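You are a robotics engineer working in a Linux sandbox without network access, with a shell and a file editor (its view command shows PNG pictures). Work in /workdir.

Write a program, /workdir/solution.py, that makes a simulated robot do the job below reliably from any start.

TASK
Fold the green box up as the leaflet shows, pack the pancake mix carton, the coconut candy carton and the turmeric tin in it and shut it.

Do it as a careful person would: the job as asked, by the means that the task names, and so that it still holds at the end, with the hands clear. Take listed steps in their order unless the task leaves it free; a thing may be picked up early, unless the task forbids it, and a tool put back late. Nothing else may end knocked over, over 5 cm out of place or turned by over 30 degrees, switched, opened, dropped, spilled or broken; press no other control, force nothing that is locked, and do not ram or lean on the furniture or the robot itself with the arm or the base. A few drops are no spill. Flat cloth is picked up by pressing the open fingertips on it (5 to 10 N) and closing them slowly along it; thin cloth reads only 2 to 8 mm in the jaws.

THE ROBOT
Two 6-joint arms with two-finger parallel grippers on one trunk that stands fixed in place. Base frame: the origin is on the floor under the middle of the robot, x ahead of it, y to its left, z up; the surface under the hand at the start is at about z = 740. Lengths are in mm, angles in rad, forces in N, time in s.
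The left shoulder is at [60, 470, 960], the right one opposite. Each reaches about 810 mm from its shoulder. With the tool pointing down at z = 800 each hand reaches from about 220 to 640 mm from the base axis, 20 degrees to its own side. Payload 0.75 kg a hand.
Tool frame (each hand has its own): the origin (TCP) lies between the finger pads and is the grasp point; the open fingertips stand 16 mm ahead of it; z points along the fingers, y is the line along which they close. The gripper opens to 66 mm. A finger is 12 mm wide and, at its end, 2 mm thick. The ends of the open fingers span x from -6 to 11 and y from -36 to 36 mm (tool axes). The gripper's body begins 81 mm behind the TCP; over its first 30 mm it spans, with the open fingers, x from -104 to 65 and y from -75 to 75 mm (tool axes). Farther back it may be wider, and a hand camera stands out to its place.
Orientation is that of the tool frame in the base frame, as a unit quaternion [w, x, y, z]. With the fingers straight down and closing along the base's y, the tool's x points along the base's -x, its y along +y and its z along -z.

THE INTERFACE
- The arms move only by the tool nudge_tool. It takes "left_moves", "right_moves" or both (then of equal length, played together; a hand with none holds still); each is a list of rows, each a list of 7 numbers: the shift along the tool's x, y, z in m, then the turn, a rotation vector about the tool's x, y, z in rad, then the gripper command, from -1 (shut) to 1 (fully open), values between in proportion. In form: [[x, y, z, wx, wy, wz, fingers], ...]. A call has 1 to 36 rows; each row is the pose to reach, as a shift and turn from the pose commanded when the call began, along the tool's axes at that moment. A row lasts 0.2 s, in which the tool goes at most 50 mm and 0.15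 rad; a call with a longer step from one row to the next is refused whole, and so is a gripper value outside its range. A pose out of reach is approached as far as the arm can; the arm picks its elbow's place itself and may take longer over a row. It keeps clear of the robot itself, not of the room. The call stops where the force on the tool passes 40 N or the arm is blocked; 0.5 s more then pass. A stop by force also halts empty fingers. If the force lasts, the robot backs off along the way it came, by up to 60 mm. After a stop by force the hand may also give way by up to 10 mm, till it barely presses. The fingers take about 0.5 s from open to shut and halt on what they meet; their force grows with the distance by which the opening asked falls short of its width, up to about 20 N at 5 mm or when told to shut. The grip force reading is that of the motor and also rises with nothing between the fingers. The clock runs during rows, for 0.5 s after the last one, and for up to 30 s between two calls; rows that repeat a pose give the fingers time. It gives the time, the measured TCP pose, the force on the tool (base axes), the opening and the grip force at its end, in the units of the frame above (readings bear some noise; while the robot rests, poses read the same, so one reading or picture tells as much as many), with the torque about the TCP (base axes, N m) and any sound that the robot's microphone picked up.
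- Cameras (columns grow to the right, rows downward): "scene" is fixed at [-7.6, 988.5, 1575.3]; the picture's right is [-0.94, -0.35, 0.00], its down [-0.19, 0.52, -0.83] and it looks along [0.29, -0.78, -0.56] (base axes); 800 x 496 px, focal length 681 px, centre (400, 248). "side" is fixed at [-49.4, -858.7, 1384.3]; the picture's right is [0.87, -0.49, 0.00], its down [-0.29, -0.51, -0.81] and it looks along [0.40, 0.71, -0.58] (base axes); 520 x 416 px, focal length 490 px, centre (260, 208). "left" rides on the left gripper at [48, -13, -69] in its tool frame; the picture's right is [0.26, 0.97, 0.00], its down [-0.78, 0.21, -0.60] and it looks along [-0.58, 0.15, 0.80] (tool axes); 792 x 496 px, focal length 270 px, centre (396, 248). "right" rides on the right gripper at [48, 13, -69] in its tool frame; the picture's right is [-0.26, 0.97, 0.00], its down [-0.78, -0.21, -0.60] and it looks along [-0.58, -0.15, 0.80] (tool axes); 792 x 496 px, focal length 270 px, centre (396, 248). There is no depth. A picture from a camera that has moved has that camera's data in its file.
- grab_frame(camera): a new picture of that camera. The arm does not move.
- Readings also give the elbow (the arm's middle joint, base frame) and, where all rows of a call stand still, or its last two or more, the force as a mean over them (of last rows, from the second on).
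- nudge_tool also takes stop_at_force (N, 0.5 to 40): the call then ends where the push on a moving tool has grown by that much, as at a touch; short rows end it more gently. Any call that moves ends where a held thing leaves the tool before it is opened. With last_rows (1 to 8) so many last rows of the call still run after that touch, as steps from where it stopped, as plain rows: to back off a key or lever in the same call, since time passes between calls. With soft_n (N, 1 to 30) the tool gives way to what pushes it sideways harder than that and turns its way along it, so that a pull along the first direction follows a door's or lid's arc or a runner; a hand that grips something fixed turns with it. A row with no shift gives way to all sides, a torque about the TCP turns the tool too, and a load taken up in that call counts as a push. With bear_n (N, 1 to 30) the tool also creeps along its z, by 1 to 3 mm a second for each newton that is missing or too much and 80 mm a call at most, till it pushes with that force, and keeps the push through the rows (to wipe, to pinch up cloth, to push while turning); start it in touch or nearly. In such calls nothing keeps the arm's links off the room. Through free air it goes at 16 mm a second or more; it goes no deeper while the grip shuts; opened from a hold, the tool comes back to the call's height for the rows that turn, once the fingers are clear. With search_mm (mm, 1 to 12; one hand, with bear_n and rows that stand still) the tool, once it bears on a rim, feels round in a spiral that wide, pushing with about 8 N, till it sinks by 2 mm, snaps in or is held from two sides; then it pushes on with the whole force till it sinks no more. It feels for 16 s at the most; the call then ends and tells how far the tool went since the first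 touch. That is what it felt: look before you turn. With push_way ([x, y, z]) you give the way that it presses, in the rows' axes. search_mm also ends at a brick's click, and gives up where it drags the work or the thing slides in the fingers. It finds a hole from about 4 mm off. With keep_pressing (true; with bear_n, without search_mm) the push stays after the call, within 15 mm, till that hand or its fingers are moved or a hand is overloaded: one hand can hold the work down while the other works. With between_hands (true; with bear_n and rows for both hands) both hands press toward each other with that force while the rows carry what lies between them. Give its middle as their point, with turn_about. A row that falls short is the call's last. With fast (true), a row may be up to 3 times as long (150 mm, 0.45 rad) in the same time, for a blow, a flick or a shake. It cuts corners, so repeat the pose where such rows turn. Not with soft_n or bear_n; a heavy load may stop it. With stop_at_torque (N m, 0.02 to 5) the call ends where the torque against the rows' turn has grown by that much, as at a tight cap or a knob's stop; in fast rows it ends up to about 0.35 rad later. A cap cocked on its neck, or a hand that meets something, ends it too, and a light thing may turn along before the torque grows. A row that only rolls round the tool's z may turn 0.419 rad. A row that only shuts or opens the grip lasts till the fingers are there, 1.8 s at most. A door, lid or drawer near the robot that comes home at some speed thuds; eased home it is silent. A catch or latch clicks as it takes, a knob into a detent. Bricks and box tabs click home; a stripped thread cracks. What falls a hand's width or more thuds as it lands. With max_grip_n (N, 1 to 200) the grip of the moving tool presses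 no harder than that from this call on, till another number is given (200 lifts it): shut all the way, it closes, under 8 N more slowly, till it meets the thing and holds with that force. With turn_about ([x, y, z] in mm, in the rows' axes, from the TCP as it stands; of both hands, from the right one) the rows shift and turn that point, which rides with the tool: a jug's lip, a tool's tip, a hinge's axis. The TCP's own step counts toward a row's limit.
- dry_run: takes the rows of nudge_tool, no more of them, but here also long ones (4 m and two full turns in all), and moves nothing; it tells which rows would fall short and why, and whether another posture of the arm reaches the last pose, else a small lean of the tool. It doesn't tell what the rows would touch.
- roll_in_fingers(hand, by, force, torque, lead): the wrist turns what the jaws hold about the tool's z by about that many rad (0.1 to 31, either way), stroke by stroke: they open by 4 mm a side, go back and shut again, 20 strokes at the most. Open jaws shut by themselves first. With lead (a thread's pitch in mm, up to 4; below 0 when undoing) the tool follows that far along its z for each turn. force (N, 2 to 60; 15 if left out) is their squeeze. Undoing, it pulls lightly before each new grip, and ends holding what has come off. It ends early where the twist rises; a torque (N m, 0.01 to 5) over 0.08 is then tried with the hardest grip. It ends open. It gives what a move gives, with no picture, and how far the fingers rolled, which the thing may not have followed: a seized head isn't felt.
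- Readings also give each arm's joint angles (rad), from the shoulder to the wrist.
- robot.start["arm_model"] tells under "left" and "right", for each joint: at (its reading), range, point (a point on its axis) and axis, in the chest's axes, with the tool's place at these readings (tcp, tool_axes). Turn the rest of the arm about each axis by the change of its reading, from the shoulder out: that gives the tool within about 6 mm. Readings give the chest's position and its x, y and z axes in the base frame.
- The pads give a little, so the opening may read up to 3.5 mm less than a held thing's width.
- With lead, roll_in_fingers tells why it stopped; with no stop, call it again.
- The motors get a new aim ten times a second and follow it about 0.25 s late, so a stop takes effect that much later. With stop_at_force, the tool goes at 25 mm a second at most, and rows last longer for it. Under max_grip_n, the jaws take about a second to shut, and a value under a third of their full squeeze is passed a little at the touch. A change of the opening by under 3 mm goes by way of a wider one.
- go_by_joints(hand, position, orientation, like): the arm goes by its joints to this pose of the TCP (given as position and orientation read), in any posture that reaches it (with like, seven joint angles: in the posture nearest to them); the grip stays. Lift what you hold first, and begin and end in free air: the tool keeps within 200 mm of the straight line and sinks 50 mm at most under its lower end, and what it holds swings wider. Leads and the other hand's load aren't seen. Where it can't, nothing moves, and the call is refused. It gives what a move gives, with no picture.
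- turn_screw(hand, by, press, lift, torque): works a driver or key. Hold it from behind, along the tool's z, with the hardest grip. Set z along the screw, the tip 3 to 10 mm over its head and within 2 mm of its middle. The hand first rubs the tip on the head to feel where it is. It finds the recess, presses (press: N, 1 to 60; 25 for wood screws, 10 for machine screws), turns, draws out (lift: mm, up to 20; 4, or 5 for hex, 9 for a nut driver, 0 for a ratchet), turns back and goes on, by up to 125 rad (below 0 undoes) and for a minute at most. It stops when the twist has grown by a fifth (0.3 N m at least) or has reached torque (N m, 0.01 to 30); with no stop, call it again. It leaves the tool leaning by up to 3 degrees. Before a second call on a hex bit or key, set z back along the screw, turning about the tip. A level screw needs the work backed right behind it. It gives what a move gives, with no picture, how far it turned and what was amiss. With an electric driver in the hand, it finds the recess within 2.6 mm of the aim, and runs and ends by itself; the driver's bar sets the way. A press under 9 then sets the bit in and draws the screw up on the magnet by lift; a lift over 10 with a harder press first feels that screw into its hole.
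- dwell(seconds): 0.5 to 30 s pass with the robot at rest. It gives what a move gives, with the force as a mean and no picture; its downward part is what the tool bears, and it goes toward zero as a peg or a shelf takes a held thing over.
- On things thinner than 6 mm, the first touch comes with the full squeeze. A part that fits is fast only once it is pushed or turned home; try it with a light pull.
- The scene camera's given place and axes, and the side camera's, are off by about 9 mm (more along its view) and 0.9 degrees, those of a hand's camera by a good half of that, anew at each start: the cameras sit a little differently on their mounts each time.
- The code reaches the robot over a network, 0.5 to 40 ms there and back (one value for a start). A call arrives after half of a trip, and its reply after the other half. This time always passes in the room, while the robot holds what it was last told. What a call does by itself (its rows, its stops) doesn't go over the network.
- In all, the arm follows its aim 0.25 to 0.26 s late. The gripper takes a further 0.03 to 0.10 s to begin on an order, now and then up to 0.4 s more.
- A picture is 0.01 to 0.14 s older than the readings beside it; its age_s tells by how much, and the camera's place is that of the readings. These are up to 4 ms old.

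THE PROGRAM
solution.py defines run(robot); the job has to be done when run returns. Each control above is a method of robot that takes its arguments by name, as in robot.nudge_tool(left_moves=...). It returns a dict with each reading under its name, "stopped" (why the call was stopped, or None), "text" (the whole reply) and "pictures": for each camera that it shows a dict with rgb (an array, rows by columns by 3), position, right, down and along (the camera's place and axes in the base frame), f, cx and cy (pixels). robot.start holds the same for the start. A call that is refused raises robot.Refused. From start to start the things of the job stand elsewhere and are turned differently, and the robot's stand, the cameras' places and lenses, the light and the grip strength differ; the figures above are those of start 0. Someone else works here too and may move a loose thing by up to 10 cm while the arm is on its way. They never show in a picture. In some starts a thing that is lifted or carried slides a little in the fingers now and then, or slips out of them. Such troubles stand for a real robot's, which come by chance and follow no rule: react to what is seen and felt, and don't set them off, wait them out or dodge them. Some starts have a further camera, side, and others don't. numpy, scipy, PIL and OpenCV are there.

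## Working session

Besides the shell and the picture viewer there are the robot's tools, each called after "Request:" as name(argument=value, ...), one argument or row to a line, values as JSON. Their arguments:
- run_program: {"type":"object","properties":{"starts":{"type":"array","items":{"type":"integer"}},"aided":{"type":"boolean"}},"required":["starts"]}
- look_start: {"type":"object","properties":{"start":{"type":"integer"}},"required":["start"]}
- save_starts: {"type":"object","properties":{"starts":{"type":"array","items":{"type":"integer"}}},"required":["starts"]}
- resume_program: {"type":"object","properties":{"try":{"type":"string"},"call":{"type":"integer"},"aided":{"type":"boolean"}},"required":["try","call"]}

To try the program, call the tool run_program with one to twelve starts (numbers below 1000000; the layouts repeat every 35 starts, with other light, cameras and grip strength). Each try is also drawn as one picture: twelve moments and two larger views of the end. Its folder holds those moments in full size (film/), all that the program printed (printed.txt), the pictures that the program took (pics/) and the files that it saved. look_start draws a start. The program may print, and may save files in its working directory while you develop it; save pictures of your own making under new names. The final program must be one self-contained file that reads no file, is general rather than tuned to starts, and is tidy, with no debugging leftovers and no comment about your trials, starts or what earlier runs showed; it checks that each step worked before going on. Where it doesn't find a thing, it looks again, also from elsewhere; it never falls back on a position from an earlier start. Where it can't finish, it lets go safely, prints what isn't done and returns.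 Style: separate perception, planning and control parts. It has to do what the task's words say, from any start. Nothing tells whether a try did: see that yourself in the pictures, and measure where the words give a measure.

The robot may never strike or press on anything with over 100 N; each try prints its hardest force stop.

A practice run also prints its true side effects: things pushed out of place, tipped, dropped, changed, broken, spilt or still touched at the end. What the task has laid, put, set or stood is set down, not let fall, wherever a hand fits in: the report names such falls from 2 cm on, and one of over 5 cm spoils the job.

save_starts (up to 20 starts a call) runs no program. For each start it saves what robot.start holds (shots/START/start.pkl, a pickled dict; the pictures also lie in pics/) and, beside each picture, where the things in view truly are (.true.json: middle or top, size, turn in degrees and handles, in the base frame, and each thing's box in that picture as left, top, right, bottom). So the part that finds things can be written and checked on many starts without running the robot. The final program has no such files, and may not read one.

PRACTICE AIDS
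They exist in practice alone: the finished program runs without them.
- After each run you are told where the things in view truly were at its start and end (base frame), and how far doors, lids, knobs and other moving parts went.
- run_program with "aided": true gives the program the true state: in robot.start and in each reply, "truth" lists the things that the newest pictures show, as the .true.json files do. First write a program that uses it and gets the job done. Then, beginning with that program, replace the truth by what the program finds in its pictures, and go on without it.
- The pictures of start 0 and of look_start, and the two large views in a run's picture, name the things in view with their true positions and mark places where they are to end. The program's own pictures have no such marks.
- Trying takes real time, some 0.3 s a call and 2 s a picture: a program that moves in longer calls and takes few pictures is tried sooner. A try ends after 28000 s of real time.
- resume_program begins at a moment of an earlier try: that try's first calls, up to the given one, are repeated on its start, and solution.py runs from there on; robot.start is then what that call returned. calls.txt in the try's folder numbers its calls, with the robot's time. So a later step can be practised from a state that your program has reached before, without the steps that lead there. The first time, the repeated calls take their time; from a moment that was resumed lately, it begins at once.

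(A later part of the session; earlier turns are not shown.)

Request:
resume_program(
  try="runs/007_start12",
  call=32,
  aided=true,
)

```text
start 12: the program ran to its end; ended at 112 s after 34 calls; force stops 0; side effects: none; picture: runs/012_start12/film.png
truly, at the start (base frame, mm): green box middle [459.0, 78.0, 741.0], turned -175.0 degrees; pancake mix carton middle [408.0, -432.0, 752.0], turned -172.0 degrees; green box inside top [459.0, 76.0, 743.0], turned -175.0 degrees; coconut candy carton middle [631.0, 349.0, 750.0], turned -27.0 degrees; turmeric tin middle [300.0, 374.0, 751.0], turned -114.0 degrees; green box right back ear middle [353.0, -55.0, 741.0], turned to 0.0 degrees (shut 90.0, open 0.0); green box right lid wing middle [374.0, -176.0, 741.0], turned to 0.0 degrees (shut 90.0, open 0.0); green box back wall middle [470.0, -45.0, 741.0], turned to -0.0 degrees (shut 90.0, open 0.0); green box right front ear middle [330.0, 189.0, 741.0], turned to -0.0 degrees (shut 90.0, open 0.0); green box right side middle [341.0, 67.0, 741.0], turned to 0.0 degrees (shut 90.0, open 0.0); green box lid middle [481.0, -162.0, 741.0], turned to 0.0 degrees (shut 90.0, open 0.0); green box inner wall middle [441.0, 260.0, 741.0], turned to -0.0 degrees (shut 90.0, open 0.0); green box wall top middle [444.0, 230.0, 741.0], turned to -0.0 degrees (shut 90.0, open 0.0); green box front wall middle [447.0, 201.0, 741.0], turned to -0.0 degrees (shut 90.0, open 0.0); green box lid flap middle [492.0, -275.0, 741.0], turned to 0.0 degrees (shut 90.0, open 0.0); green box left back ear middle [588.0, -33.0, 741.0], turned to 0.0 degrees (shut 90.0, open 0.0)
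truly, at the end (base frame, mm): green box middle [471.0, 73.0, 741.0], turned -172.0 degrees; pancake mix carton middle [408.0, -432.0, 752.0], turned -172.0 degrees; coconut candy carton middle [631.0, 349.0, 750.0], turned -27.0 degrees; turmeric tin middle [300.0, 374.0, 751.0], turned -114.0 degrees; green box right side middle [354.0, 57.0, 742.0], turned to 0.0 degrees (shut 90.0, open 0.0); green box right front ear middle [338.0, 179.0, 742.0], turned to 0.4 degrees (shut 90.0, open 0.0); green box front wall middle [455.0, 195.0, 742.0], turned to 0.1 degrees (shut 90.0, open 0.0); green box right back ear middle [371.0, -64.0, 742.0], turned to 0.6 degrees (shut 90.0, open 0.0); green box inner wall middle [447.0, 254.0, 742.0], turned to -0.0 degrees (shut 90.0, open 0.0); green box back wall middle [488.0, -49.0, 741.0], turned to 0.0 degrees (shut 90.0, open 0.0); green box left side middle [588.0, 89.0, 742.0], turned to 0.0 degrees (shut 90.0, open 0.0); green box left front ear middle [572.0, 210.0, 742.0], turned to 0.1 degrees (shut 90.0, open 0.0); green box right lid wing middle [397.0, -184.0, 742.0], turned to 0.1 degrees (shut 90.0, open 0.0); green box left back ear middle [605.0, -33.0, 742.0], turned to 0.3 degrees (shut 90.0, open 0.0); green box lid middle [503.0, -166.0, 741.0], turned to -0.0 degrees (shut 90.0, open 0.0); green box lid flap middle [518.0, -279.0, 742.0], turned to 0.0 degrees (shut 90.0, open 0.0)
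truly, parts that move: green box right back ear turns from 90 (shut) to 0 (open) degrees: 0 at the start, 0 to 0.6 on the way, 0.6 at the end; green box right lid wing turns from 90 (shut) to 0 (open) degrees: 0 at the start, 0 to 0.1 on the way, 0.1 at the end; green box back wall turns from 90 (shut) to 0 (open) degrees: -0 at the start, -0 to -0 on the way, 0 at the end; green box right front ear turns from 90 (shut) to 0 (open) degrees: -0 at the start, -0 to 0.4 on the way, 0.4 at the end; green box right side turns from 90 (shut) to 0 (open) degrees: 0 at the start, 0 to 5.7 on the way, 0 at the end; green box lid turns from 90 (shut) to 0 (open) degrees: 0 at the start, 0 to 0 on the way, -0 at the end; green box inner wall turns from 90 (shut) to 0 (open) degrees: -0 at the start, -0 to -0 on the way, -0 at the end; green box wall top turns from 90 (shut) to 0 (open) degrees: -0 at the start, -0 to -0 on the way, -0 at the end
over [ 82.4 -45.8  12.7] [148.5 -46.4   9.4] 66.1 [ 1.6 -2.8 -1.8] {} [459.0, 78.0, 741.0]
down [ 82.5 -45.3   4.5] [148.4 -46.5   0.8] 66.1 [-2.9  7.1 21.2] {} [459.0, 78.0, 741.0]
shut [ 91.8 -45.4   3.6] [148.  -46.4   0.8] 56.3 [-7.9  5.6 23.9] {} [458.0, 78.0, 741.0]
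0 [ 90.9 -42.5   3.7] [141.4 -42.7   3.5] 50.5 [-4.   4.6  8.4] {} [461.0, 76.0, 741.0]
-3 [ 94.9 -42.5   4. ] [129.4 -42.7   5.5] 34.5 [-0.1  2.5  8.6] {} [458.0, 77.0, 742.0]
-6 [103.5 -43.1   4. ] [121.4 -43.1   5.6] 18.0 [-1.7  1.   4.7] {} [453.0, 78.0, 741.0]
-10 [114.5 -43.6   3.9] [114.5 -43.6   3.9] 0.0 [-2.4  2.2  4.2] {} [449.0, 78.0, 741.0]
-15 [115.7 -45.1   4.6] [115.7 -45.1   4.6] 0.0 [-3.3  3.2  1. ] {} [449.0, 78.0, 741.0]
-20 [114.7 -44.4   7.7] [114.7 -44.4   7.7] 0.0 [-2.9  2.2  1.2] {} [449.0, 78.0, 741.0]
-30 [113.1 -44.7  11.9] [113.1 -44.7  11.9] 0.0 [-3.2  3.8  1.1] {} [449.0, 78.0, 741.0]
end [449.0, 78.0, 741.0] -173.0 0 {} | F [-3.2  3.8  1.1] [ 0.5 -0.3 -0.3]
let go [460.0, 75.0, 741.0] -173.0 0 {} | F [ 2.6 -4.1 -1.5] [ 0.3 -0.4  0.2]
over [ 81.9 -46.5  12.6] [147.9 -47.3   9.3] 66.1 [-2.3  2.8  0.8] {} [460.0, 75.0, 741.0]
down [ 80.5 -44.4   4.4] [146.5 -45.6   0.9] 66.1 [-8.   9.1 15.4] {} [460.0, 75.0, 741.0]
shut [ 91.1 -39.9   4. ] [135.7 -39.9   1.3] 44.7 [-5.1  4.6  9.2] {} [468.0, 75.0, 741.0]
0 [ 91.2 -39.8   4.6] [135.9 -39.9   4. ] 44.7 [-0.8  0.9  6.9] {'right side': 3.0} [468.0, 75.0, 741.0]
-3 [ 91.5 -40.1   4.8] [135.8 -40.4   6.5] 44.4 [-2.4  2.1  9.6] {'right side': 5.7} [468.0, 75.0, 741.0]
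-6 [ 98.5 -41.8   4.1] [126.5 -42.    6.8] 28.1 [0.7 0.3 5. ] {} [463.0, 77.0, 742.0]
-10 [113.2 -43.    4.1] [113.2 -43.    4.1] 0.0 [0.8 1.5 2.9] {} [455.0, 78.0, 741.0]
-15 [115.2 -43.8   4.1] [115.2 -43.8   4.1] 0.0 [-2.5  2.7  2.2] {} [454.0, 78.0, 741.0]
-20 [115.7 -44.3   4.3] [115.7 -44.3   4.3] 0.0 [-2.9  2.9  2.3] {} [454.0, 78.0, 741.0]
-30 [113.9 -43.9   8.1] [113.9 -43.9   8.1] 0.0 [-4.   2.9  0.7] {} [454.0, 78.0, 741.0]
end [454.0, 78.0, 741.0] -171.0 0 {} | F [-4.   2.9  0.7] [-0.7  0.6 -0.5]
let go [471.0, 73.0, 741.0] -172.0 0 {'right back ear': 0.6} | F [ 3.  -2.7 -1.3] [ 0.3 -0.4 -0.4]
```

```bash
cd /workdir; ls -la . src dev tools runs
```

```text
.:
total 76
drwxr-xr-x 10 agent agent  4096 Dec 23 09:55 .
drwxr-xr-x 22 root  root   4096 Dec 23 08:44 ..
drwxr-xr-x  3 agent agent  4096 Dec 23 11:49 dev
drwxr-xr-x  2 agent agent  4096 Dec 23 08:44 pics
drwxr-xr-x 12 agent agent  4096 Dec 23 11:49 runs
drwxr-xr-x 37 agent agent  4096 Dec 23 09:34 shots
-rw-r--r--  1 agent agent 32186 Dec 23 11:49 solution.py
drwxr-xr-x  3 agent agent  4096 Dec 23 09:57 src
drwxr-xr-x  3 agent agent  4096 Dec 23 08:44 start0
drwxr-xr-x  2 agent agent  4096 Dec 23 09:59 tmp
drwxr-xr-x  2 agent agent  4096 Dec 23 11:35 tools

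dev:
total 32
drwxr-xr-x  3 agent agent 4096 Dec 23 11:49 .
drwxr-xr-x 10 agent agent 4096 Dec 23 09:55 ..
drwxr-xr-x  2 agent agent 4096 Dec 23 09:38 __pycache__
-rw-r--r--  1 agent agent 2815 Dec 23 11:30 common_dev.py
-rw-r--r--  1 agent agent  662 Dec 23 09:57 e1.py
-rw-r--r--  1 agent agent 1725 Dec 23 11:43 e2.py
-rw-r--r--  1 agent agent 1228 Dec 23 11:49 e3.py
-rw-r--r--  1 agent agent  476 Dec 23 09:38 lib0.py

runs:
total 48
drwxr-xr-x 12 agent agent 4096 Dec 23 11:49 .
drwxr-xr-x 10 agent agent 4096 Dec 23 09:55 ..
drwxr-xr-x  3 agent agent 4096 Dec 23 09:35 003_start9
drwxr-xr-x  4 agent agent 4096 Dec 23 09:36 004_start0
drwxr-xr-x  4 agent agent 4096 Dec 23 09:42 005_start12
drwxr-xr-x  4 agent agent 4096 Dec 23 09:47 006_start12
drwxr-xr-x  4 agent agent 4096 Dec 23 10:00 007_start12
drwxr-xr-x  3 agent agent 4096 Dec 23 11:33 008_start12
drwxr-xr-x  3 agent agent 4096 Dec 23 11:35 009_start12
drwxr-xr-x  4 agent agent 4096 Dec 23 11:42 010_start12
drwxr-xr-x  4 agent agent 4096 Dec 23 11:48 011_start12
drwxr-xr-x  4 agent agent 4096 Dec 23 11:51 012_start12

src:
total 48
drwxr-xr-x  3 agent agent  4096 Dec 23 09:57 .
drwxr-xr-x 10 agent agent  4096 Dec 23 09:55 ..
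drwxr-xr-x  2 agent agent  4096 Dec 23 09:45 __pycache__
-rw-r--r--  1 agent agent 10314 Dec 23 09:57 a_model.py
-rw-r--r--  1 agent agent  9237 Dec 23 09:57 b_perception.py
-rw-r--r--  1 agent agent  8592 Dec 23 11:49 d_control.py

tools:
total 76
drwxr-xr-x  2 agent agent 4096 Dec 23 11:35 .
drwxr-xr-x 10 agent agent 4096 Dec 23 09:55 ..
-rwxr-xr-x  1 agent agent  123 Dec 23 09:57 build.sh
-rw-r--r--  1 agent agent  637 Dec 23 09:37 common.py
-rw-r--r--  1 agent agent 4359 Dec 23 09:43 fitflat.py
-rw-r--r--  1 agent agent  943 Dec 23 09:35 geom.py
-rw-r--r--  1 agent agent 1131 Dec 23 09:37 kin.py
-rw-r--r--  1 agent agent 2890 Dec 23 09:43 kinfit.py
-rw-r--r--  1 agent agent 1585 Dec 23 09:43 kinfit2.py
-rw-r--r--  1 agent agent   87 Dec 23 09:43 lag.py
-rw-r--r--  1 agent agent 1073 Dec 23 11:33 layout.py
-rw-r--r--  1 agent agent 1063 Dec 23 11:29 port.py
-rw-r--r--  1 agent agent  629 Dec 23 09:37 rect.py
-rw-r--r--  1 agent agent  754 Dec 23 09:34 summ.py
-rw-r--r--  1 agent agent  514 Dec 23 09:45 t1.py
-rw-r--r--  1 agent agent  510 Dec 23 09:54 t2.py
-rw-r--r--  1 agent agent  479 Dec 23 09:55 t3.py
-rw-r--r--  1 agent agent 1201 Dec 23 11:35 t4.py
```

```bash
cd /workdir; cat src/a_model.py; cat src/d_control.py
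```

```text
"""Fold a mailer box with two arms, pack three goods in it and shut it."""
import cv2
import numpy as np
from scipy.ndimage import map_coordinates
from scipy.optimize import least_squares
from scipy.spatial.transform import Rotation

# =====================================================================================
# MODELS: rigid motions, the arms and the card. Lengths in mm, angles in rad.
# =====================================================================================

HANDS = ("left", "right")
TABLE_Z = 740.0
X, Y, Z = np.eye(3)
rad = np.radians


class Failed(Exception):
    """A step did not work and could not be put right."""


def unit(v):
    v = np.asarray(v, float)
    return v / np.linalg.norm(v)


def turn(vector):
    """Rotation matrix of a rotation vector."""
    return cv2.Rodrigues(np.asarray(vector, float))[0]


def turn_vector(matrix):
    return Rotation.from_matrix(matrix).as_rotvec()


def pose(position=(0, 0, 0), rotation=None):
    T = np.eye(4)
    T[:3, 3] = position
    if rotation is not None:
        T[:3, :3] = rotation
    return T


def inverse(T):
    return pose(-T[:3, :3].T @ T[:3, 3], T[:3, :3].T)


def apply(T, points):
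    return np.asarray(points, float) @ T[:3, :3].T + T[:3, 3]


def about(point, vector):
    """The motion that turns by a rotation vector about a point."""
    R = turn(vector)
    return pose(np.asarray(point, float) - R @ point, R)


def on_table(x, y, yaw):
    return pose((x, y, TABLE_Z), turn(Z * yaw))


def yaw_of(T):
    return np.arctan2(T[1, 0], T[0, 0])


def wrap(angle):
    return (angle + np.pi) % (2 * np.pi) - np.pi


def blend(A, B, share):
    """The pose that lies this share of the way from A to B."""
    R = A[:3, :3] @ turn(share * turn_vector(A[:3, :3].T @ B[:3, :3]))
    return pose(A[:3, 3] + share * (B[:3, 3] - A[:3, 3]), R)


def apart(A, B):
    """Distance and angle between two poses."""
    cosine = (np.trace(A[:3, :3].T @ B[:3, :3]) - 1) / 2
    return np.linalg.norm(A[:3, 3] - B[:3, 3]), np.arccos(np.clip(cosine, -1, 1))


def other(hand):
    return "right" if hand == "left" else "left"


class Arm:
    """Kinematics of one arm. Its six joints leave out the reading that never changes."""

    JOINTS = [0, 1, 3, 4, 5, 6]
    ELBOW, FOREARM, HAND = np.array([59.55, 0.0, 300.0]), 300.0, 199.8

    def __init__(self, hand, start):
        model = start["arm_model"][hand]
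        self.side = 1.0 if hand == "left" else -1.0
        self.shoulder = np.array(model["point"][1]) + np.round(start["chest position"])
        self.limits = np.array(model["range"])[self.JOINTS]

    def links(self, q):
        """Elbow, wrist, the joints' axes and the tool's pose."""
        R, axes, turned = np.eye(3), [], []
        for angle, axis in zip(q, (-self.side * Z, Y, Y, -self.side * Z, Y, -self.side * Z)):
            axes.append(R @ axis)
            R = R @ turn(axis * angle)
            turned.append(R)
        elbow = self.shoulder + turned[1] @ self.ELBOW
        wrist = elbow + self.FOREARM * turned[2][:, 2]
        return elbow, wrist, np.array(axes), pose(wrist + self.HAND * R[:, 2], R)

    def tool(self, q):
        return self.links(q)[3]

    def joints(self, T, near=None):
        """Joint angles for a tool pose with the elbow up, or None where there are none."""
        d = T[:3, 3] - self.HAND * T[:3, 2] - self.shoulder
        upper, span = np.linalg.norm(self.ELBOW), np.linalg.norm(d)
        if not 120.0 < span < upper + self.FOREARM - 0.5:
            return None
        offset = np.arctan2(self.ELBOW[0], self.ELBOW[2])
        bend = np.arccos((span**2 - upper**2 - self.FOREARM**2) / (2 * upper * self.FOREARM))
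        rise = np.arctan2(self.FOREARM * np.sin(bend), upper + self.FOREARM * np.cos(bend))
        heading = np.arctan2(d[1], d[0])
        shoulder = np.arctan2(np.hypot(d[0], d[1]), d[2]) - rise - offset
        W = (turn(Z * heading) @ turn(Y * (shoulder + bend + offset))).T @ T[:3, :3]
        roll, pitch, spin = (np.arctan2(W[1, 2], W[0, 2]), np.arccos(np.clip(W[2, 2], -1, 1)),
                             np.arctan2(W[2, 1], -W[2, 0]))
        s = -self.side
        options = [np.array([s * heading, shoulder, bend + offset, s * wrap(roll + flip), sign * pitch,
                             s * wrap(spin + flip)]) for flip, sign in ((0, 1), (np.pi, -1))]
        q = options[0] if near is None else min(options, key=lambda o: abs(o[3] - near[3]))
        return q if np.all((q > self.limits[:, 0] + 0.01) & (q < self.limits[:, 1] - 0.01)) else None

    def weight_torques(self, q):
        """Roughly what the arm's own weight asks of each joint, in N m."""
        elbow, wrist, axes, T = self.links(q)
        masses = ((1, 0.3 * self.shoulder + 0.7 * elbow, 0.79), (3, 0.38 * elbow + 0.62 * wrist, 0.73),
                  (5, apply(T, (-10.0, 0.0, -117.0)), 0.72))
        pivots = (self.shoulder, self.shoulder, elbow, wrist, wrist, wrist)
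        torques = np.zeros(6)
        for link, centre, mass in masses:
            for j in range(1, link + 1):
                arm = centre - pivots[j]
                torques[j] += 0.00981 * mass * (axes[j][1] * arm[0] - axes[j][0] * arm[1])
        return torques


class Calibration:
    """How a hand and its camera truly lie, given the arm's joint readings.

    The values are six joint offsets, six sags per N m of weight, and the camera's shift and turn
    on its mount.
    """

    SPREAD = np.r_[[0.03] * 6, 1e-5, 0.002, 0.004, 0.015, 0.015, 1e-5, [4.0] * 3, [0.008] * 3]

    def __init__(self, arm):
        self.arm = arm
        self.values = np.zeros(18)
        right, along = unit((0.2567 * arm.side, 0.9665, 0.0)), unit((-0.5774, 0.1533 * arm.side, 0.8019))
        down = unit(np.cross(along, right))
        self.mount = pose((47.8, -12.6 * arm.side, -69.4), np.array([np.cross(down, along), down, along]).T)

    def error(self, q):
        return self.values[:6] + self.values[6:12] * self.arm.weight_torques(q)

    def tool(self, q):
        return self.arm.tool(q + self.error(q))

    def camera_in_tool(self):
        return pose(self.mount[:3, 3] + self.values[12:15], turn(self.values[15:]) @ self.mount[:3, :3])

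    def joints(self, T, near=None):
        """The readings at which the tool truly has this pose."""
        q = self.arm.joints(T, near)
        return None if q is None else q - self.error(q)


# The blank lies flat in the box's frame: origin under the middle of its floor, y toward the lid.
CARD = 2.9
HALF_WIDTH, HALF_DEPTH, WALL = 91.5, 96.6, 53.0
EAR_HINGE, WING_HINGE = 93.3, 87.0
TOP_HINGE, INNER_HINGE, LID_HINGE, FLAP_HINGE = -149.5, -156.3, 149.6, 332.5


class Panel:
    """One stiff piece of the blank, with the crease that joins it to its parent."""

    def __init__(self, parent, pivot, outward, outline):
        self.parent = parent
        self.pivot = np.array([*pivot, CARD / 2])
        self.outward = np.array([*outward, 0.0])
        self.axis = np.cross(self.outward, Z)
        corners = np.array(outline, float)
        following = np.roll(corners, -1, axis=0)
        if np.sum(corners[:, 0] * following[:, 1] - corners[:, 1] * following[:, 0]) < 0:
            corners = corners[::-1]
        self.corners = np.c_[corners, np.zeros(len(corners))]
        points, normals = [], []
        for a, b in zip(self.corners, np.roll(self.corners, -1, axis=0)):
            for step in np.arange(3.0, np.linalg.norm(b - a) - 2.9, 5.0):
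                points.append(a + step * unit(b - a))
                normals.append(np.cross(unit(b - a), Z))
        self.edge_points, self.edge_normals = np.array(points), np.array(normals)


def make_panels():
    def both(half):
        return half + [(-x, y) for x, y in reversed(half)]

    panels = {
        "floor": Panel(None, (0, 0), (0, 1), both([(HALF_WIDTH, -HALF_DEPTH), (HALF_WIDTH, HALF_DEPTH)])),
        "front": Panel("floor", (0, -HALF_DEPTH), (0, -1), both([(91.5, -HALF_DEPTH), (91.5, TOP_HINGE)])),
        "top": Panel("front", (0, TOP_HINGE), (0, -1), both([(89.3, TOP_HINGE), (89.3, INNER_HINGE)])),
        "inner": Panel("top", (0, INNER_HINGE), (0, -1), both(
            [(89.2, INNER_HINGE), (86.4, -207.3), (68, -207.3), (66, -210.3), (35, -210.3), (33, -207.3)])),
        "back": Panel("floor", (0, HALF_DEPTH), (0, 1), both([(89.5, HALF_DEPTH), (89.5, LID_HINGE)])),
        "lid": Panel("back", (0, LID_HINGE), (0, 1), both([(WING_HINGE, LID_HINGE), (WING_HINGE, FLAP_HINGE)])),
        "flap": Panel("lid", (0, FLAP_HINGE), (0, 1), both([(82.2, FLAP_HINGE), (70, 377)])),
    }
    for s, name in ((1, "near"), (-1, "far")):
        def mirrored(outline, sy=1):
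            return [(s * x, sy * y) for x, y in outline]

        ear = [(94.0, EAR_HINGE), (143, EAR_HINGE), (143, 133.3), (133.6, 152.4), (94.0, 152.4)]
        panels[name + " side"] = Panel("floor", (s * HALF_WIDTH, 0), (s, 0), mirrored(
            [(HALF_WIDTH, -EAR_HINGE), (144.9, -EAR_HINGE), (144.9, EAR_HINGE), (HALF_WIDTH, EAR_HINGE)]))
        panels[name + " front ear"] = Panel(name + " side", (s * 118.7, -EAR_HINGE), (0, -1), mirrored(ear, -1))
        panels[name + " back ear"] = Panel(name + " side", (s * 118.7, EAR_HINGE), (0, 1), mirrored(ear))
        panels[name + " wing"] = Panel("lid", (s * WING_HINGE, 241.0), (s, 0), mirrored(
            [(WING_HINGE, 153.3), (101, 162), (113.5, 175.7), (121.8, 188.5), (129, 202.5), (129, 308.7),
             (WING_HINGE, 325.8)]))
    return panels


PANELS = make_panels()


class Box:
    """Where the box lies and how far each crease is folded, from 0 when flat."""

    def __init__(self, place, angles=None):
        self.place = place
        self.angles = dict.fromkeys(PANELS, 0.0) | (angles or {})

    def folded(self, angles):
        return Box(self.place, self.angles | angles)

    def frames(self):
        """For each panel, the motion from the flat blank's frame to the room."""
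        frames = {}
        for name, panel in PANELS.items():
            before = frames[panel.parent] if panel.parent else self.place
            frames[name] = before @ about(panel.pivot, panel.axis * self.angles[name])
        return frames

    @staticmethod
    def hangs_on(name, crease):
        while name and name != crease:
            name = PANELS[name].parent
        return name is not None


# =====================================================================================
# CONTROL: the two hands
# =====================================================================================

class Hand:
    """One arm's state: what it was told, what it reads, and how far its joints trail."""

    def __init__(self, name, start):
        self.name = name
        self.arm = Arm(name, start)
        self.calibration = Calibration(self.arm)
        self.read(start)
        self.told = self.aim = self.q = np.array(start["arm_model"][name]["at"])[Arm.JOINTS]
        self.way = np.zeros(6)
        self.grip = 66.0
        self.trail = {1: np.array([-.003, -.009, -.007, -.005, -.002, -.005]),
                      -1: np.array([.003, .0048, .003, .005, .007, .005])}

    def read(self, reply):
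        q = np.array(reply[self.name + "_joint angles"])[Arm.JOINTS]
        _, wrist, axes, T = self.arm.links(q)
        elbow, shoulder = self.arm.links(q)[0], self.arm.shoulder
        J = np.cross(axes, T[:3, 3] - np.array([shoulder, shoulder, elbow, wrist, wrist, wrist])).T
        self.q = q + J.T @ np.linalg.solve(J @ J.T + 1e5 * np.eye(3), reply[self.name + "_position"] - T[:3, 3])
        self.force = np.array(reply[self.name + "_wrist_force"])
        self.width = reply[self.name + "_grip_width"]

    @property
    def pose(self):
        """Where the tool truly is."""
        return self.calibration.tool(self.q)

    @property
    def goal(self):
        """Where the tool was last sent."""
        return self.calibration.tool(self.aim)

    def trail_scale(self, q, way):
        """A shoulder that lifts trails in proportion to the weight that it bears."""
        scale = np.ones(6)
        if way[1] < 0:
            scale[1] = max(self.arm.weight_torques(q)[1], 2.0)
        return scale

    def expected_trail(self, q, way):
        return np.where(way > 0, self.trail[1], np.where(way < 0, self.trail[-1], 0)) * self.trail_scale(q, way)

    def learn_trail(self, joints):
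        """Take in how far the given joints trail after a move through free air."""
        seen = (self.q - self.told) / self.trail_scale(self.q, self.way)
        for j in np.flatnonzero(joints):
            self.trail[self.way[j]][j] += 0.35 * (seen[j] - self.trail[self.way[j]][j])


class Hands:
    """Moves the hands along paths of true poses, making up for the joints' friction."""

    def __init__(self, robot):
        self.robot = robot
        self.hand = {name: Hand(name, robot.start) for name in HANDS}
        self.heard = ""

    def __getitem__(self, name):
        return self.hand[name]

    def look(self, camera):
        picture = self.robot.grab_frame(camera=camera)["pictures"][camera]
        if camera in HANDS:
            return View(picture, self[camera].calibration, self[camera].q)
        return View(picture)

    def move(self, paths, step=25.0, free=True, **options):
        """Play paths (hand: list of poses, or of pose and opening) together, way point by way point."""
        paths = {h: [w if isinstance(w, tuple) else (w, None) for w in path] for h, path in paths.items()}
        count = max(len(path) for path in paths.values())
        now = {h: (self[h].goal, self[h].grip, self[h].aim) for h in paths}
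        rows = {h: [] for h in paths}
        for k in range(count):
            targets = {h: path[min(k, len(path) - 1)] for h, path in paths.items()}
            gaps = np.array([apart(now[h][0], targets[h][0]) for h in paths])
            pieces = int(max(gaps[:, 0].max() / step, gaps[:, 1].max() / min(0.1, step / 120))) + 1
            for h, (T, grip) in targets.items():
                start, was, q = now[h]
                grip = was if grip is None else grip
                for i in range(1, pieces + 1):
                    q = self[h].calibration.joints(blend(start, T, i / pieces), q)
                    if q is None:
                        raise Failed(f"the {h} hand cannot reach {np.round(T[:3, 3])}")
                    rows[h].append((q, was + (grip - was) * i / pieces))
                now[h] = (T, grip, q)
        return self.play(rows, free, **options)

    def swing(self, name, T, grip=None):
        """Go to a pose by the shortest way in joint angles."""
        hand = self[name]
        q = hand.calibration.joints(T)
        if q is None:
            raise Failed(f"the {name} hand cannot reach {np.round(T[:3, 3])}")
        count = int(np.abs(q - hand.aim).max() / 0.09) + 2
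        grip = hand.grip if grip is None else grip
        return self.play({name: [(hand.aim + (q - hand.aim) * i / count, grip) for i in range(1, count + 1)]})

    def play(self, rows, free=True, **options):
        """Send rows of joint angles and openings, each joint told ahead by what it will trail."""
        orders, travel = {}, {}
        for h, path in rows.items():
            hand = self[h]
            orders[h], travel[h], told, mark = [], np.zeros(6), hand.told, hand.aim.copy()
            for q, grip in path:
                change = q - mark
                moves = np.abs(change) > np.where(change * hand.way > 0, 0.0, 0.0015)
                way = np.where(moves, np.sign(change), hand.way)
                travel[h] = np.where(way == hand.way, travel[h], 0) + np.abs(change) * moves
                told = np.where(moves, q - hand.expected_trail(q, way), told)
                mark, hand.way = np.where(moves, q, mark), way
                orders[h].append((told, grip))
            hand.aim = path[-1][0]
        reply = self.send(orders, **options)
        if free and not reply["stopped"]:
            for h in rows:
                self[h].learn_trail((travel[h] > 0.03) & (self[h].way != 0))
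        return reply

    def send(self, orders, **options):
        """Turn orders into the robot's rows, in as many calls as it takes."""
        names = list(orders)
        last = {h: self[h].told for h in names}
        steps = []
        for k in range(len(orders[names[0]])):
            gaps = np.array([apart(self[h].arm.tool(last[h]), self[h].arm.tool(orders[h][k][0])) for h in names])
            pieces = int(max(gaps[:, 0].max() / 46, gaps[:, 1].max() / 0.135)) + 1
            for i in range(1, pieces + 1):
                steps.append({h: (last[h] + (orders[h][k][0] - last[h]) * i / pieces, orders[h][k][1]) for h in names})
            last = {h: orders[h][k][0] for h in names}
        for first in range(0, len(steps), 36):
            batch, moves = steps[first:first + 36], {}
            for h in names:
                back = inverse(self[h].arm.tool(self[h].told))
                shifts = [(back @ self[h].arm.tool(s[h][0]), s[h][1]) for s in batch]
                moves[h + "_moves"] = [[*map(float, D[:3, 3] / 1000), *map(float, turn_vector(D[:3, :3])),
                                        float(np.clip(grip / 33 - 1, -1, 1))] for D, grip in shifts]
                self[h].told, self[h].grip = batch[-1][h]
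            reply = self.robot.nudge_tool(**moves, **options)
            self.take(reply)
            if reply["stopped"] or "out of reach" in reply["text"]:
                print("stopped:", reply["stopped"], [l for l in reply["text"].split("\n") if "reach" in l])
                for h in names:
                    self[h].told = self[h].aim = self[h].q
                    self[h].way = np.zeros(6)
                break
        return reply

    def take(self, reply):
        self.reply = reply
        for hand in self.hand.values():
            hand.read(reply)
        for line in reply["text"].split("\n"):
            if "sound" in line or "click" in line or "heard" in line:
                self.heard += line + "\n"
                print("HEARD", line)

    def settle(self, *names, within=0.8):
        """Take out what is left between goal and reading, in free air."""
        for _ in range(3):
            orders = {}
            for h in names:
                hand = self[h]
                distance, angle = apart(hand.pose, hand.goal)
                if distance > within or angle > 0.015:
                    miss = hand.aim - hand.q
                    moves = np.abs(miss) > np.array([.001, .001, .0015, .004, .003, .008])
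                    way = np.where(moves, np.sign(miss), hand.way)
                    told = np.where(way == hand.way, hand.told + miss * moves,
                                    hand.aim - 0.9 * hand.expected_trail(hand.aim, way))
                    hand.way = way
                    orders[h] = [(told, hand.grip)]
            if not orders:
                return
            self.send(orders)
```

```bash
cd /workdir; cat src/b_perception.py; cat dev/common_dev.py; cat dev/e3.py; cat tools/build.sh tools/common.py
```

```text
# =====================================================================================
# PERCEPTION
# =====================================================================================

class View:
    """One picture. A hand's picture knows the joint readings that it was taken at."""

    def __init__(self, picture, calibration=None, q=None):
        self.calibration, self.q = calibration, q
        self.f, self.centre = picture["f"], np.array([picture["cx"], picture["cy"]]) - 0.5
        self.given = pose(picture["position"], np.array([picture[k] for k in ("right", "down", "along")]).T)
        self.rgb = np.asarray(picture["rgb"])
        smooth = cv2.GaussianBlur(self.rgb.astype(np.float32), (0, 0), 0.7) + 3
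        self.red = smooth[..., 0]
        self.bright = smooth.max(axis=2)
        self.greenness = np.log(smooth[..., 1] / smooth[..., 0])
        self.yellowness = np.log(smooth[..., 1] / smooth[..., 2])
        self.slack = np.zeros(6)
        self.update()

    def update(self):
        """Work the camera's pose out anew from the calibration and this picture's own slack."""
        if self.calibration:
            q = self.q + self.calibration.error(self.q) + self.slack
            self.camera = self.calibration.arm.tool(q) @ self.calibration.camera_in_tool()
        else:
            self.camera = pose(self.given[:3, 3] + self.slack[:3], turn(self.slack[3:]) @ self.given[:3, :3])

    def slack_spread(self):
        return np.array([.002, .002, .003, .004, .004, .005]) if self.calibration else np.r_[[8.0] * 3, [0.012] * 3]

    def slack_twists(self):
        """How each slack value moves the camera, as rows of a turn and a shift of the origin."""
        if not self.calibration:
            return np.array([np.r_[0, 0, 0, e] for e in np.eye(3)]
                            + [np.r_[e, np.cross(self.camera[:3, 3], e)] for e in np.eye(3)])
        arm = self.calibration.arm
        elbow, wrist, axes, _ = arm.links(self.q + self.calibration.error(self.q))
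        return np.c_[axes, np.cross([arm.shoulder, arm.shoulder, elbow, wrist, wrist, wrist], axes)]

    def calibration_twists(self):
        joints = self.slack_twists()
        axes = self.calibration.tool(self.q)[:3, :3].T
        return np.vstack([joints, joints * self.calibration.arm.weight_torques(self.q)[:, None],
                          np.c_[np.zeros((3, 3)), axes], np.c_[axes, np.cross(self.camera[:3, 3], axes)]])

    def local(self, points):
        return (np.asarray(points, float) - self.camera[:3, 3]) @ self.camera[:3, :3]

    def project(self, points):
        p = self.local(points)
        return self.centre + self.f * p[..., :2] / np.maximum(p[..., 2:], 5.0)

    def on_plane(self, pixels, z):
        rays = np.c_[(np.asarray(pixels, float) - self.centre) / self.f, np.ones(len(pixels))] @ self.camera[:3, :3].T
        return self.camera[:3, 3] + rays * ((z - self.camera[2, 3]) / np.minimum(rays[:, 2:], -1e-3))

    @staticmethod
    def sample(image, pixels):
        return map_coordinates(image, [pixels[..., 1], pixels[..., 0]], order=1, cval=np.nan)

    def fill(self, mask, corners, value=1):
        """Draw a flat polygon into a mask, cut off where it passes behind the camera."""
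        p, kept = self.local(corners), []
        for a, b in zip(p, np.roll(p, -1, axis=0)):
            if a[2] > 10:
                kept.append(a)
            if (a[2] > 10) != (b[2] > 10):
                kept.append(a + (b - a) * (10 - a[2]) / (b[2] - a[2]))
        if len(kept) > 2:
            kept = np.array(kept)
            pixels = self.centre + self.f * kept[:, :2] / kept[:, 2:]
            cv2.fillPoly(mask, [np.round(pixels * 8).astype(np.int32)], value, shift=3)

    def silhouette(self, box):
        mask = np.zeros(self.red.shape, np.uint8)
        for name, frame in box.frames().items():
            self.fill(mask, apply(frame, PANELS[name].corners + Z * CARD / 2))
        return mask


def find_edges(view, box, reach):
    """Match the box's outline with steps from green to table within reach pixels of it.

    Gives the outline's points, their panels, the normals in the picture and the offsets along them.
    """
    names = list(PANELS)
    frames = box.frames()
    low = np.vstack([apply(frames[n], PANELS[n].edge_points) for n in names])
    normal = np.vstack([PANELS[n].edge_normals @ frames[n][:3, :3].T for n in names])
    up = np.vstack([np.tile(frames[n][:3, 2], (len(PANELS[n].edge_points), 1)) for n in names])
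    owner = np.concatenate([[i] * len(PANELS[n].edge_points) for i, n in enumerate(names)])
    along = view.project(low + np.cross(up, normal)) - view.project(low)
    across = np.c_[along[:, 1], -along[:, 0]] / (np.linalg.norm(along, axis=1, keepdims=True) + 1e-9)
    across *= np.sign(np.sum(across * (view.project(low + normal) - view.project(low)), axis=1))[:, None]
    outer = np.sum(across * (view.project(low + CARD * up) - view.project(low)), axis=1) > 0
    points = low + CARD * up * outer[:, None]
    pixels = view.project(points)
    covered = view.silhouette(box).astype(np.float32)
    keep = (view.local(points)[:, 2] > 40) & (view.sample(covered, pixels + 2.5 * across) < 0.3)
    keep &= view.sample(covered, pixels + 5 * across) < 0.3
    points, owner, across, pixels = points[keep], owner[keep], across[keep], pixels[keep]
    steps = np.arange(-reach - 3, reach + 3.01, 0.5)
    line = pixels[:, None] + steps[None, :, None] * across[:, None]
    red, green, yellow = (view.sample(image, line) for image in (view.red, view.greenness, view.yellowness))
    fitting = (green[:, :-12] > 0.15) & (green[:, 12:] < 0.05) & (yellow[:, 12:] > 0.2)
    rise = np.nan_to_num(np.where(fitting, red[:, 7:-5] - red[:, 5:-7], 0))
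    best = np.clip((rise * (1 - 0.4 * np.abs(steps[6:-6]) / reach)).argmax(axis=1), 1, rise.shape[1] - 2)
    a, b, c = (rise[np.arange(len(best)), best + k] for k in (-1, 0, 1))
    found = (a > 0) & (c > 0) & (b > 5)
    offset = steps[6:-6][best] + np.clip(0.25 * (a - c) / np.minimum(a - 2 * b + c, -1e-6), -0.5, 0.5)
    return points[found], owner[found], across[found], offset[found]


def fit_box(views, guess, creases=None, shift=5.0, reaches=(12, 8, 5, 3, 3), calibrations=()):
    """Fit the box's place, the given creases (name: spread) and calibrations to the pictures.

    Gives the box, the number of outline points that agree, and how uncertain each crease stays.
    """
    creases = creases or {}
    first_own = 3 + len(creases)
    first_slack = first_own + 18 * len(calibrations)
    spread = np.concatenate([[shift, shift, shift / 150], list(creases.values())]
                            + [c.SPREAD for c in calibrations] + [v.slack_spread() for v in views])
    x = np.concatenate([np.zeros(first_own)] + [c.values for c in calibrations] + [v.slack for v in views])
    moved = np.array([[Box.hangs_on(name, crease) for crease in creases] for name in PANELS], bool)
    box = guess
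    for reach in reaches:
        frames, rows, offsets = box.frames(), [], []
        own = [np.r_[0, 0, 0, X], np.r_[0, 0, 0, Y], np.r_[Z, np.cross(box.place[:3, 3], Z)]]
        for name in creases:
            axis = frames[name][:3, :3] @ PANELS[name].axis
            own.append(np.r_[axis, np.cross(apply(frames[name], PANELS[name].pivot), axis)])
        for i, view in enumerate(views):
            view.update()
            points, owner, across, offset = find_edges(view, box, reach)
            p = view.local(points)
            pull = (np.c_[across, -np.sum(across * p[:, :2], axis=1) / p[:, 2]] * view.f / p[:, 2:]) @ view.camera[:3, :3].T
            wrench = np.c_[np.cross(points, pull), pull]
            J = np.zeros((len(points), len(x)))
            J[:, :first_own] = wrench @ np.array(own).T
            J[:, 3:first_own] *= moved[owner]
            if view.calibration in calibrations:
                k = first_own + 18 * calibrations.index(view.calibration)
                J[:, k:k + 18] = -wrench @ view.calibration_twists().T
            J[:, first_slack + 6 * i:first_slack + 6 * i + 6] = -wrench @ view.slack_twists().T
            rows.append(J)
            offsets.append(offset)
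        J, offset = np.vstack(rows), np.concatenate(offsets)
        step = np.zeros(len(x))
        for scale in np.array([0.5, 0.3, 0.2, 0.15]) * reach:
            weight = 1 / (1 + ((offset - J @ step) / scale) ** 2) / max(1.5, scale) ** 2
            information = J.T @ (J * weight[:, None]) + np.diag(spread**-2.0)
            step = np.linalg.solve(information, J.T @ (weight * offset) - x / spread**2)
        x = x + step
        place = on_table(*(guess.place[:2, 3] + x[:2]), yaw_of(guess.place) + x[2])
        box = Box(place, guess.angles | {n: guess.angles[n] + x[3 + k] for k, n in enumerate(creases)})
        for k, calibration in enumerate(calibrations):
            calibration.values = x[first_own + 18 * k:first_own + 18 * k + 18]
        for i, view in enumerate(views):
            view.slack = x[first_slack + 6 * i:first_slack + 6 * i + 6]
            view.update()
    doubt = np.sqrt(np.diag(np.linalg.inv(information)))
    agreeing = int(np.sum(np.abs(offset - J @ step) < 1.0))
    return box, agreeing, dict(zip(["x", "y", "yaw", *creases], doubt))


import pickle, os
def frame(z, x):
    z=unit(z); x=unit(np.array(x,float)-z*(np.array(x)@z))
    return np.array([x,np.cross(z,x),z]).T
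def tips(p,R,lat=0.0):
    return pose(np.asarray(p,float)-R@np.array([5.0,lat,16.0]),R)
DOWN=frame([0,0,-1],[-1,0,0])
def truth_box(reply):
    T={t['name']:t for t in reply['truth']}; b=T['green box']
    return on_table(*b['centre'][:2],rad(b['yaw']))
def angles(reply):
    return {t['name'][10:]:t['now'] for t in reply.get('truth',[]) if 'now' in t and abs(t['now'])>.5}
def dev_calibrate(H,box):
    views=[]
    c=box.place[:3,3]
    for h,sg in (('left',1),('right',-1)):
        H.move({other(h):[pose([300,-sg*400,980],DOWN)]},step=40)
        for (dx,dy,z,tx,ty,yaw) in [(-30,120,900,0,-.3,0),(-60,60,830,.3,-.5,1.2),(-10,130,820,-.1,-.2,-1.2),(-100,20,850,.5,-.6,0),(0,170,810,.3,0,0.3),(-70,80,880,-.1,-.6,-.7),(-40,100,810,.5,-.7,.8)]:
            R=frame([tx,ty*sg,-1],[-np.cos(yaw),np.sin(yaw)*sg,0])
            T=pose([c[0]+dx,c[1]+(dy if sg>0 else -dy-130),z],R)
            if H[h].calibration.joints(T) is None: print('skip'); continue
            H.move({h:[T,T]},step=40); views.append(H.look(h))
            print(h,'err',np.round(H[h].pose[:3,3]-T[:3,3],1))
    H.move({'right':[pose([300,-400,980],DOWN)]},step=40)
    box,n,doubt=fit_box(views,box,shift=10,reaches=(30,20,12,8,5,3,3),calibrations=[H[h].calibration for h in HANDS])
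    print('box',np.round(box.place[:2,3],1),np.degrees(yaw_of(box.place)),n,doubt)
    for h in HANDS: v=H[h].calibration.values; print(h,np.round(np.degrees(v[:12]),2),np.round(v[12:15],1),np.round(np.degrees(v[15:]),2))
    return box,views
def save_state(H,box,name):
    pickle.dump((H.hand,box),open('/workdir/tmp/state_%s.pkl'%name,'wb')) if False else None
    pickle.dump(dict(hands={h:{k:v for k,v in vars(H[h]).items() if k not in('arm','calibration')}|dict(values=H[h].calibration.values) for h in HANDS},place=box.place,angles=box.angles),open('/workdir/tmp/state_%s.pkl'%name,'wb'))
def load_state(robot,name):
    s0=pickle.load(open('/workdir/shots/0/start.pkl','rb'))
    st=robot.start
    class R0: start=s0
    H=Hands(R0); H.robot=robot
    d=pickle.load(open('/workdir/tmp/state_%s.pkl'%name,'rb'))
    for h in HANDS:
        v=dict(d['hands'][h]); H[h].calibration.values=v.pop('values'); vars(H[h]).update(v)
    return H,Box(d['place'],d['angles'])

def show(H,tag,cam='scene'):
    r=H.robot.grab_frame(camera=cam)
    T={t['name']:t for t in r.get('truth',[])}
    b=T.get('green box',{})
    print(tag,b.get('centre'),b.get('yaw'),b.get('tilt'),angles(r),'| F',H['left'].force,H['right'].force)
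def tip_of(H,h,box):
    return np.round(apply(inverse(box.place)@H[h].pose,[5,0,16]),1)
def bt(box,p,z,x,lat=0.0):
    "tip pose given in box frame"
    return box.place@tips(p,frame(z,x),lat)
def run(robot):
    H,box=load_state(robot,'cal12')
    y=-45; w=61
    def P(b,z,w=66,x=84):
        zl=[-np.sin(rad(b)),0,-np.cos(rad(b))]; xl=[0,-1,0]
        return bt(box,[x,y,z],zl,xl,-np.sign(frame(zl,xl)[0,1])*w/2)
    sg=np.sign(frame([0,0,-1],[0,-1,0])[0,1])
    def rep(t):
        T=inverse(box.place)@H['left'].pose; W=H['left'].width
        b=[x for x in H.reply['truth'] if x['name']=='green box']
        print(t,np.round(apply(T,[5,-sg*W/2,16]),1),np.round(apply(T,[5,sg*W/2,16]),1),W,H['left'].force,angles(H.reply),b and b[0]['centre'])
    H.swing('left',P(2.5,100),66); H.look('left')
    for grip in (4,10):
        H.move({'left':[(P(2.5,12),66)]}); H.settle('left'); rep('over')
        H.move({'left':[P(2.5,-1)]},step=6,free=False); rep('down')
        H.move({'left':[(P(2.5,-1),0),P(2.5,-1),P(2.5,-1)]},free=False,max_grip_n=grip); rep('shut')
        w=H['left'].width; x=84+(66-w)/2
        for b in (0,-3,-6,-10,-15,-20,-30):
            H.move({'left':[P(b,-2,w,x)]},step=3,free=False); rep(b)
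        show(H,'end','left')
        H.move({'left':[(P(-30,-2,w,x),66),P(-30,20),P(2.5,60)]},free=False); show(H,'let go','left')
        if angles(H.reply): break
        box=Box(truth_box(H.reply))
#!/bin/bash
# build.sh [extra files]: concatenates src into solution.py
cd /workdir; cat src/[a-z]_*.py "$@" > solution.py
import json,glob,pickle,numpy as np,cv2
def loadpic(path):
    p=json.load(open(path+'.json'))
    for k in ('position','right','down','along'): p[k]=np.array(p[k],float)
    p['rgb']=cv2.imread(path+'.png')[:,:,::-1].copy()
    return p
def truth(s):
    T={}
    for f in glob.glob(f'/workdir/shots/{s}/pics/*.true.json'):
        for t in json.load(open(f))['things']: T[t['name']]=t
    return T
def start(s): return pickle.load(open(f'/workdir/shots/{s}/start.pkl','rb'))
def proj(p,P):
    d=np.asarray(P,float)-p['position']; z=d@p['along']
    return np.stack([p['cx']+p['f']*(d@p['right'])/z,p['cy']+p['f']*(d@p['down'])/z],-1)
```

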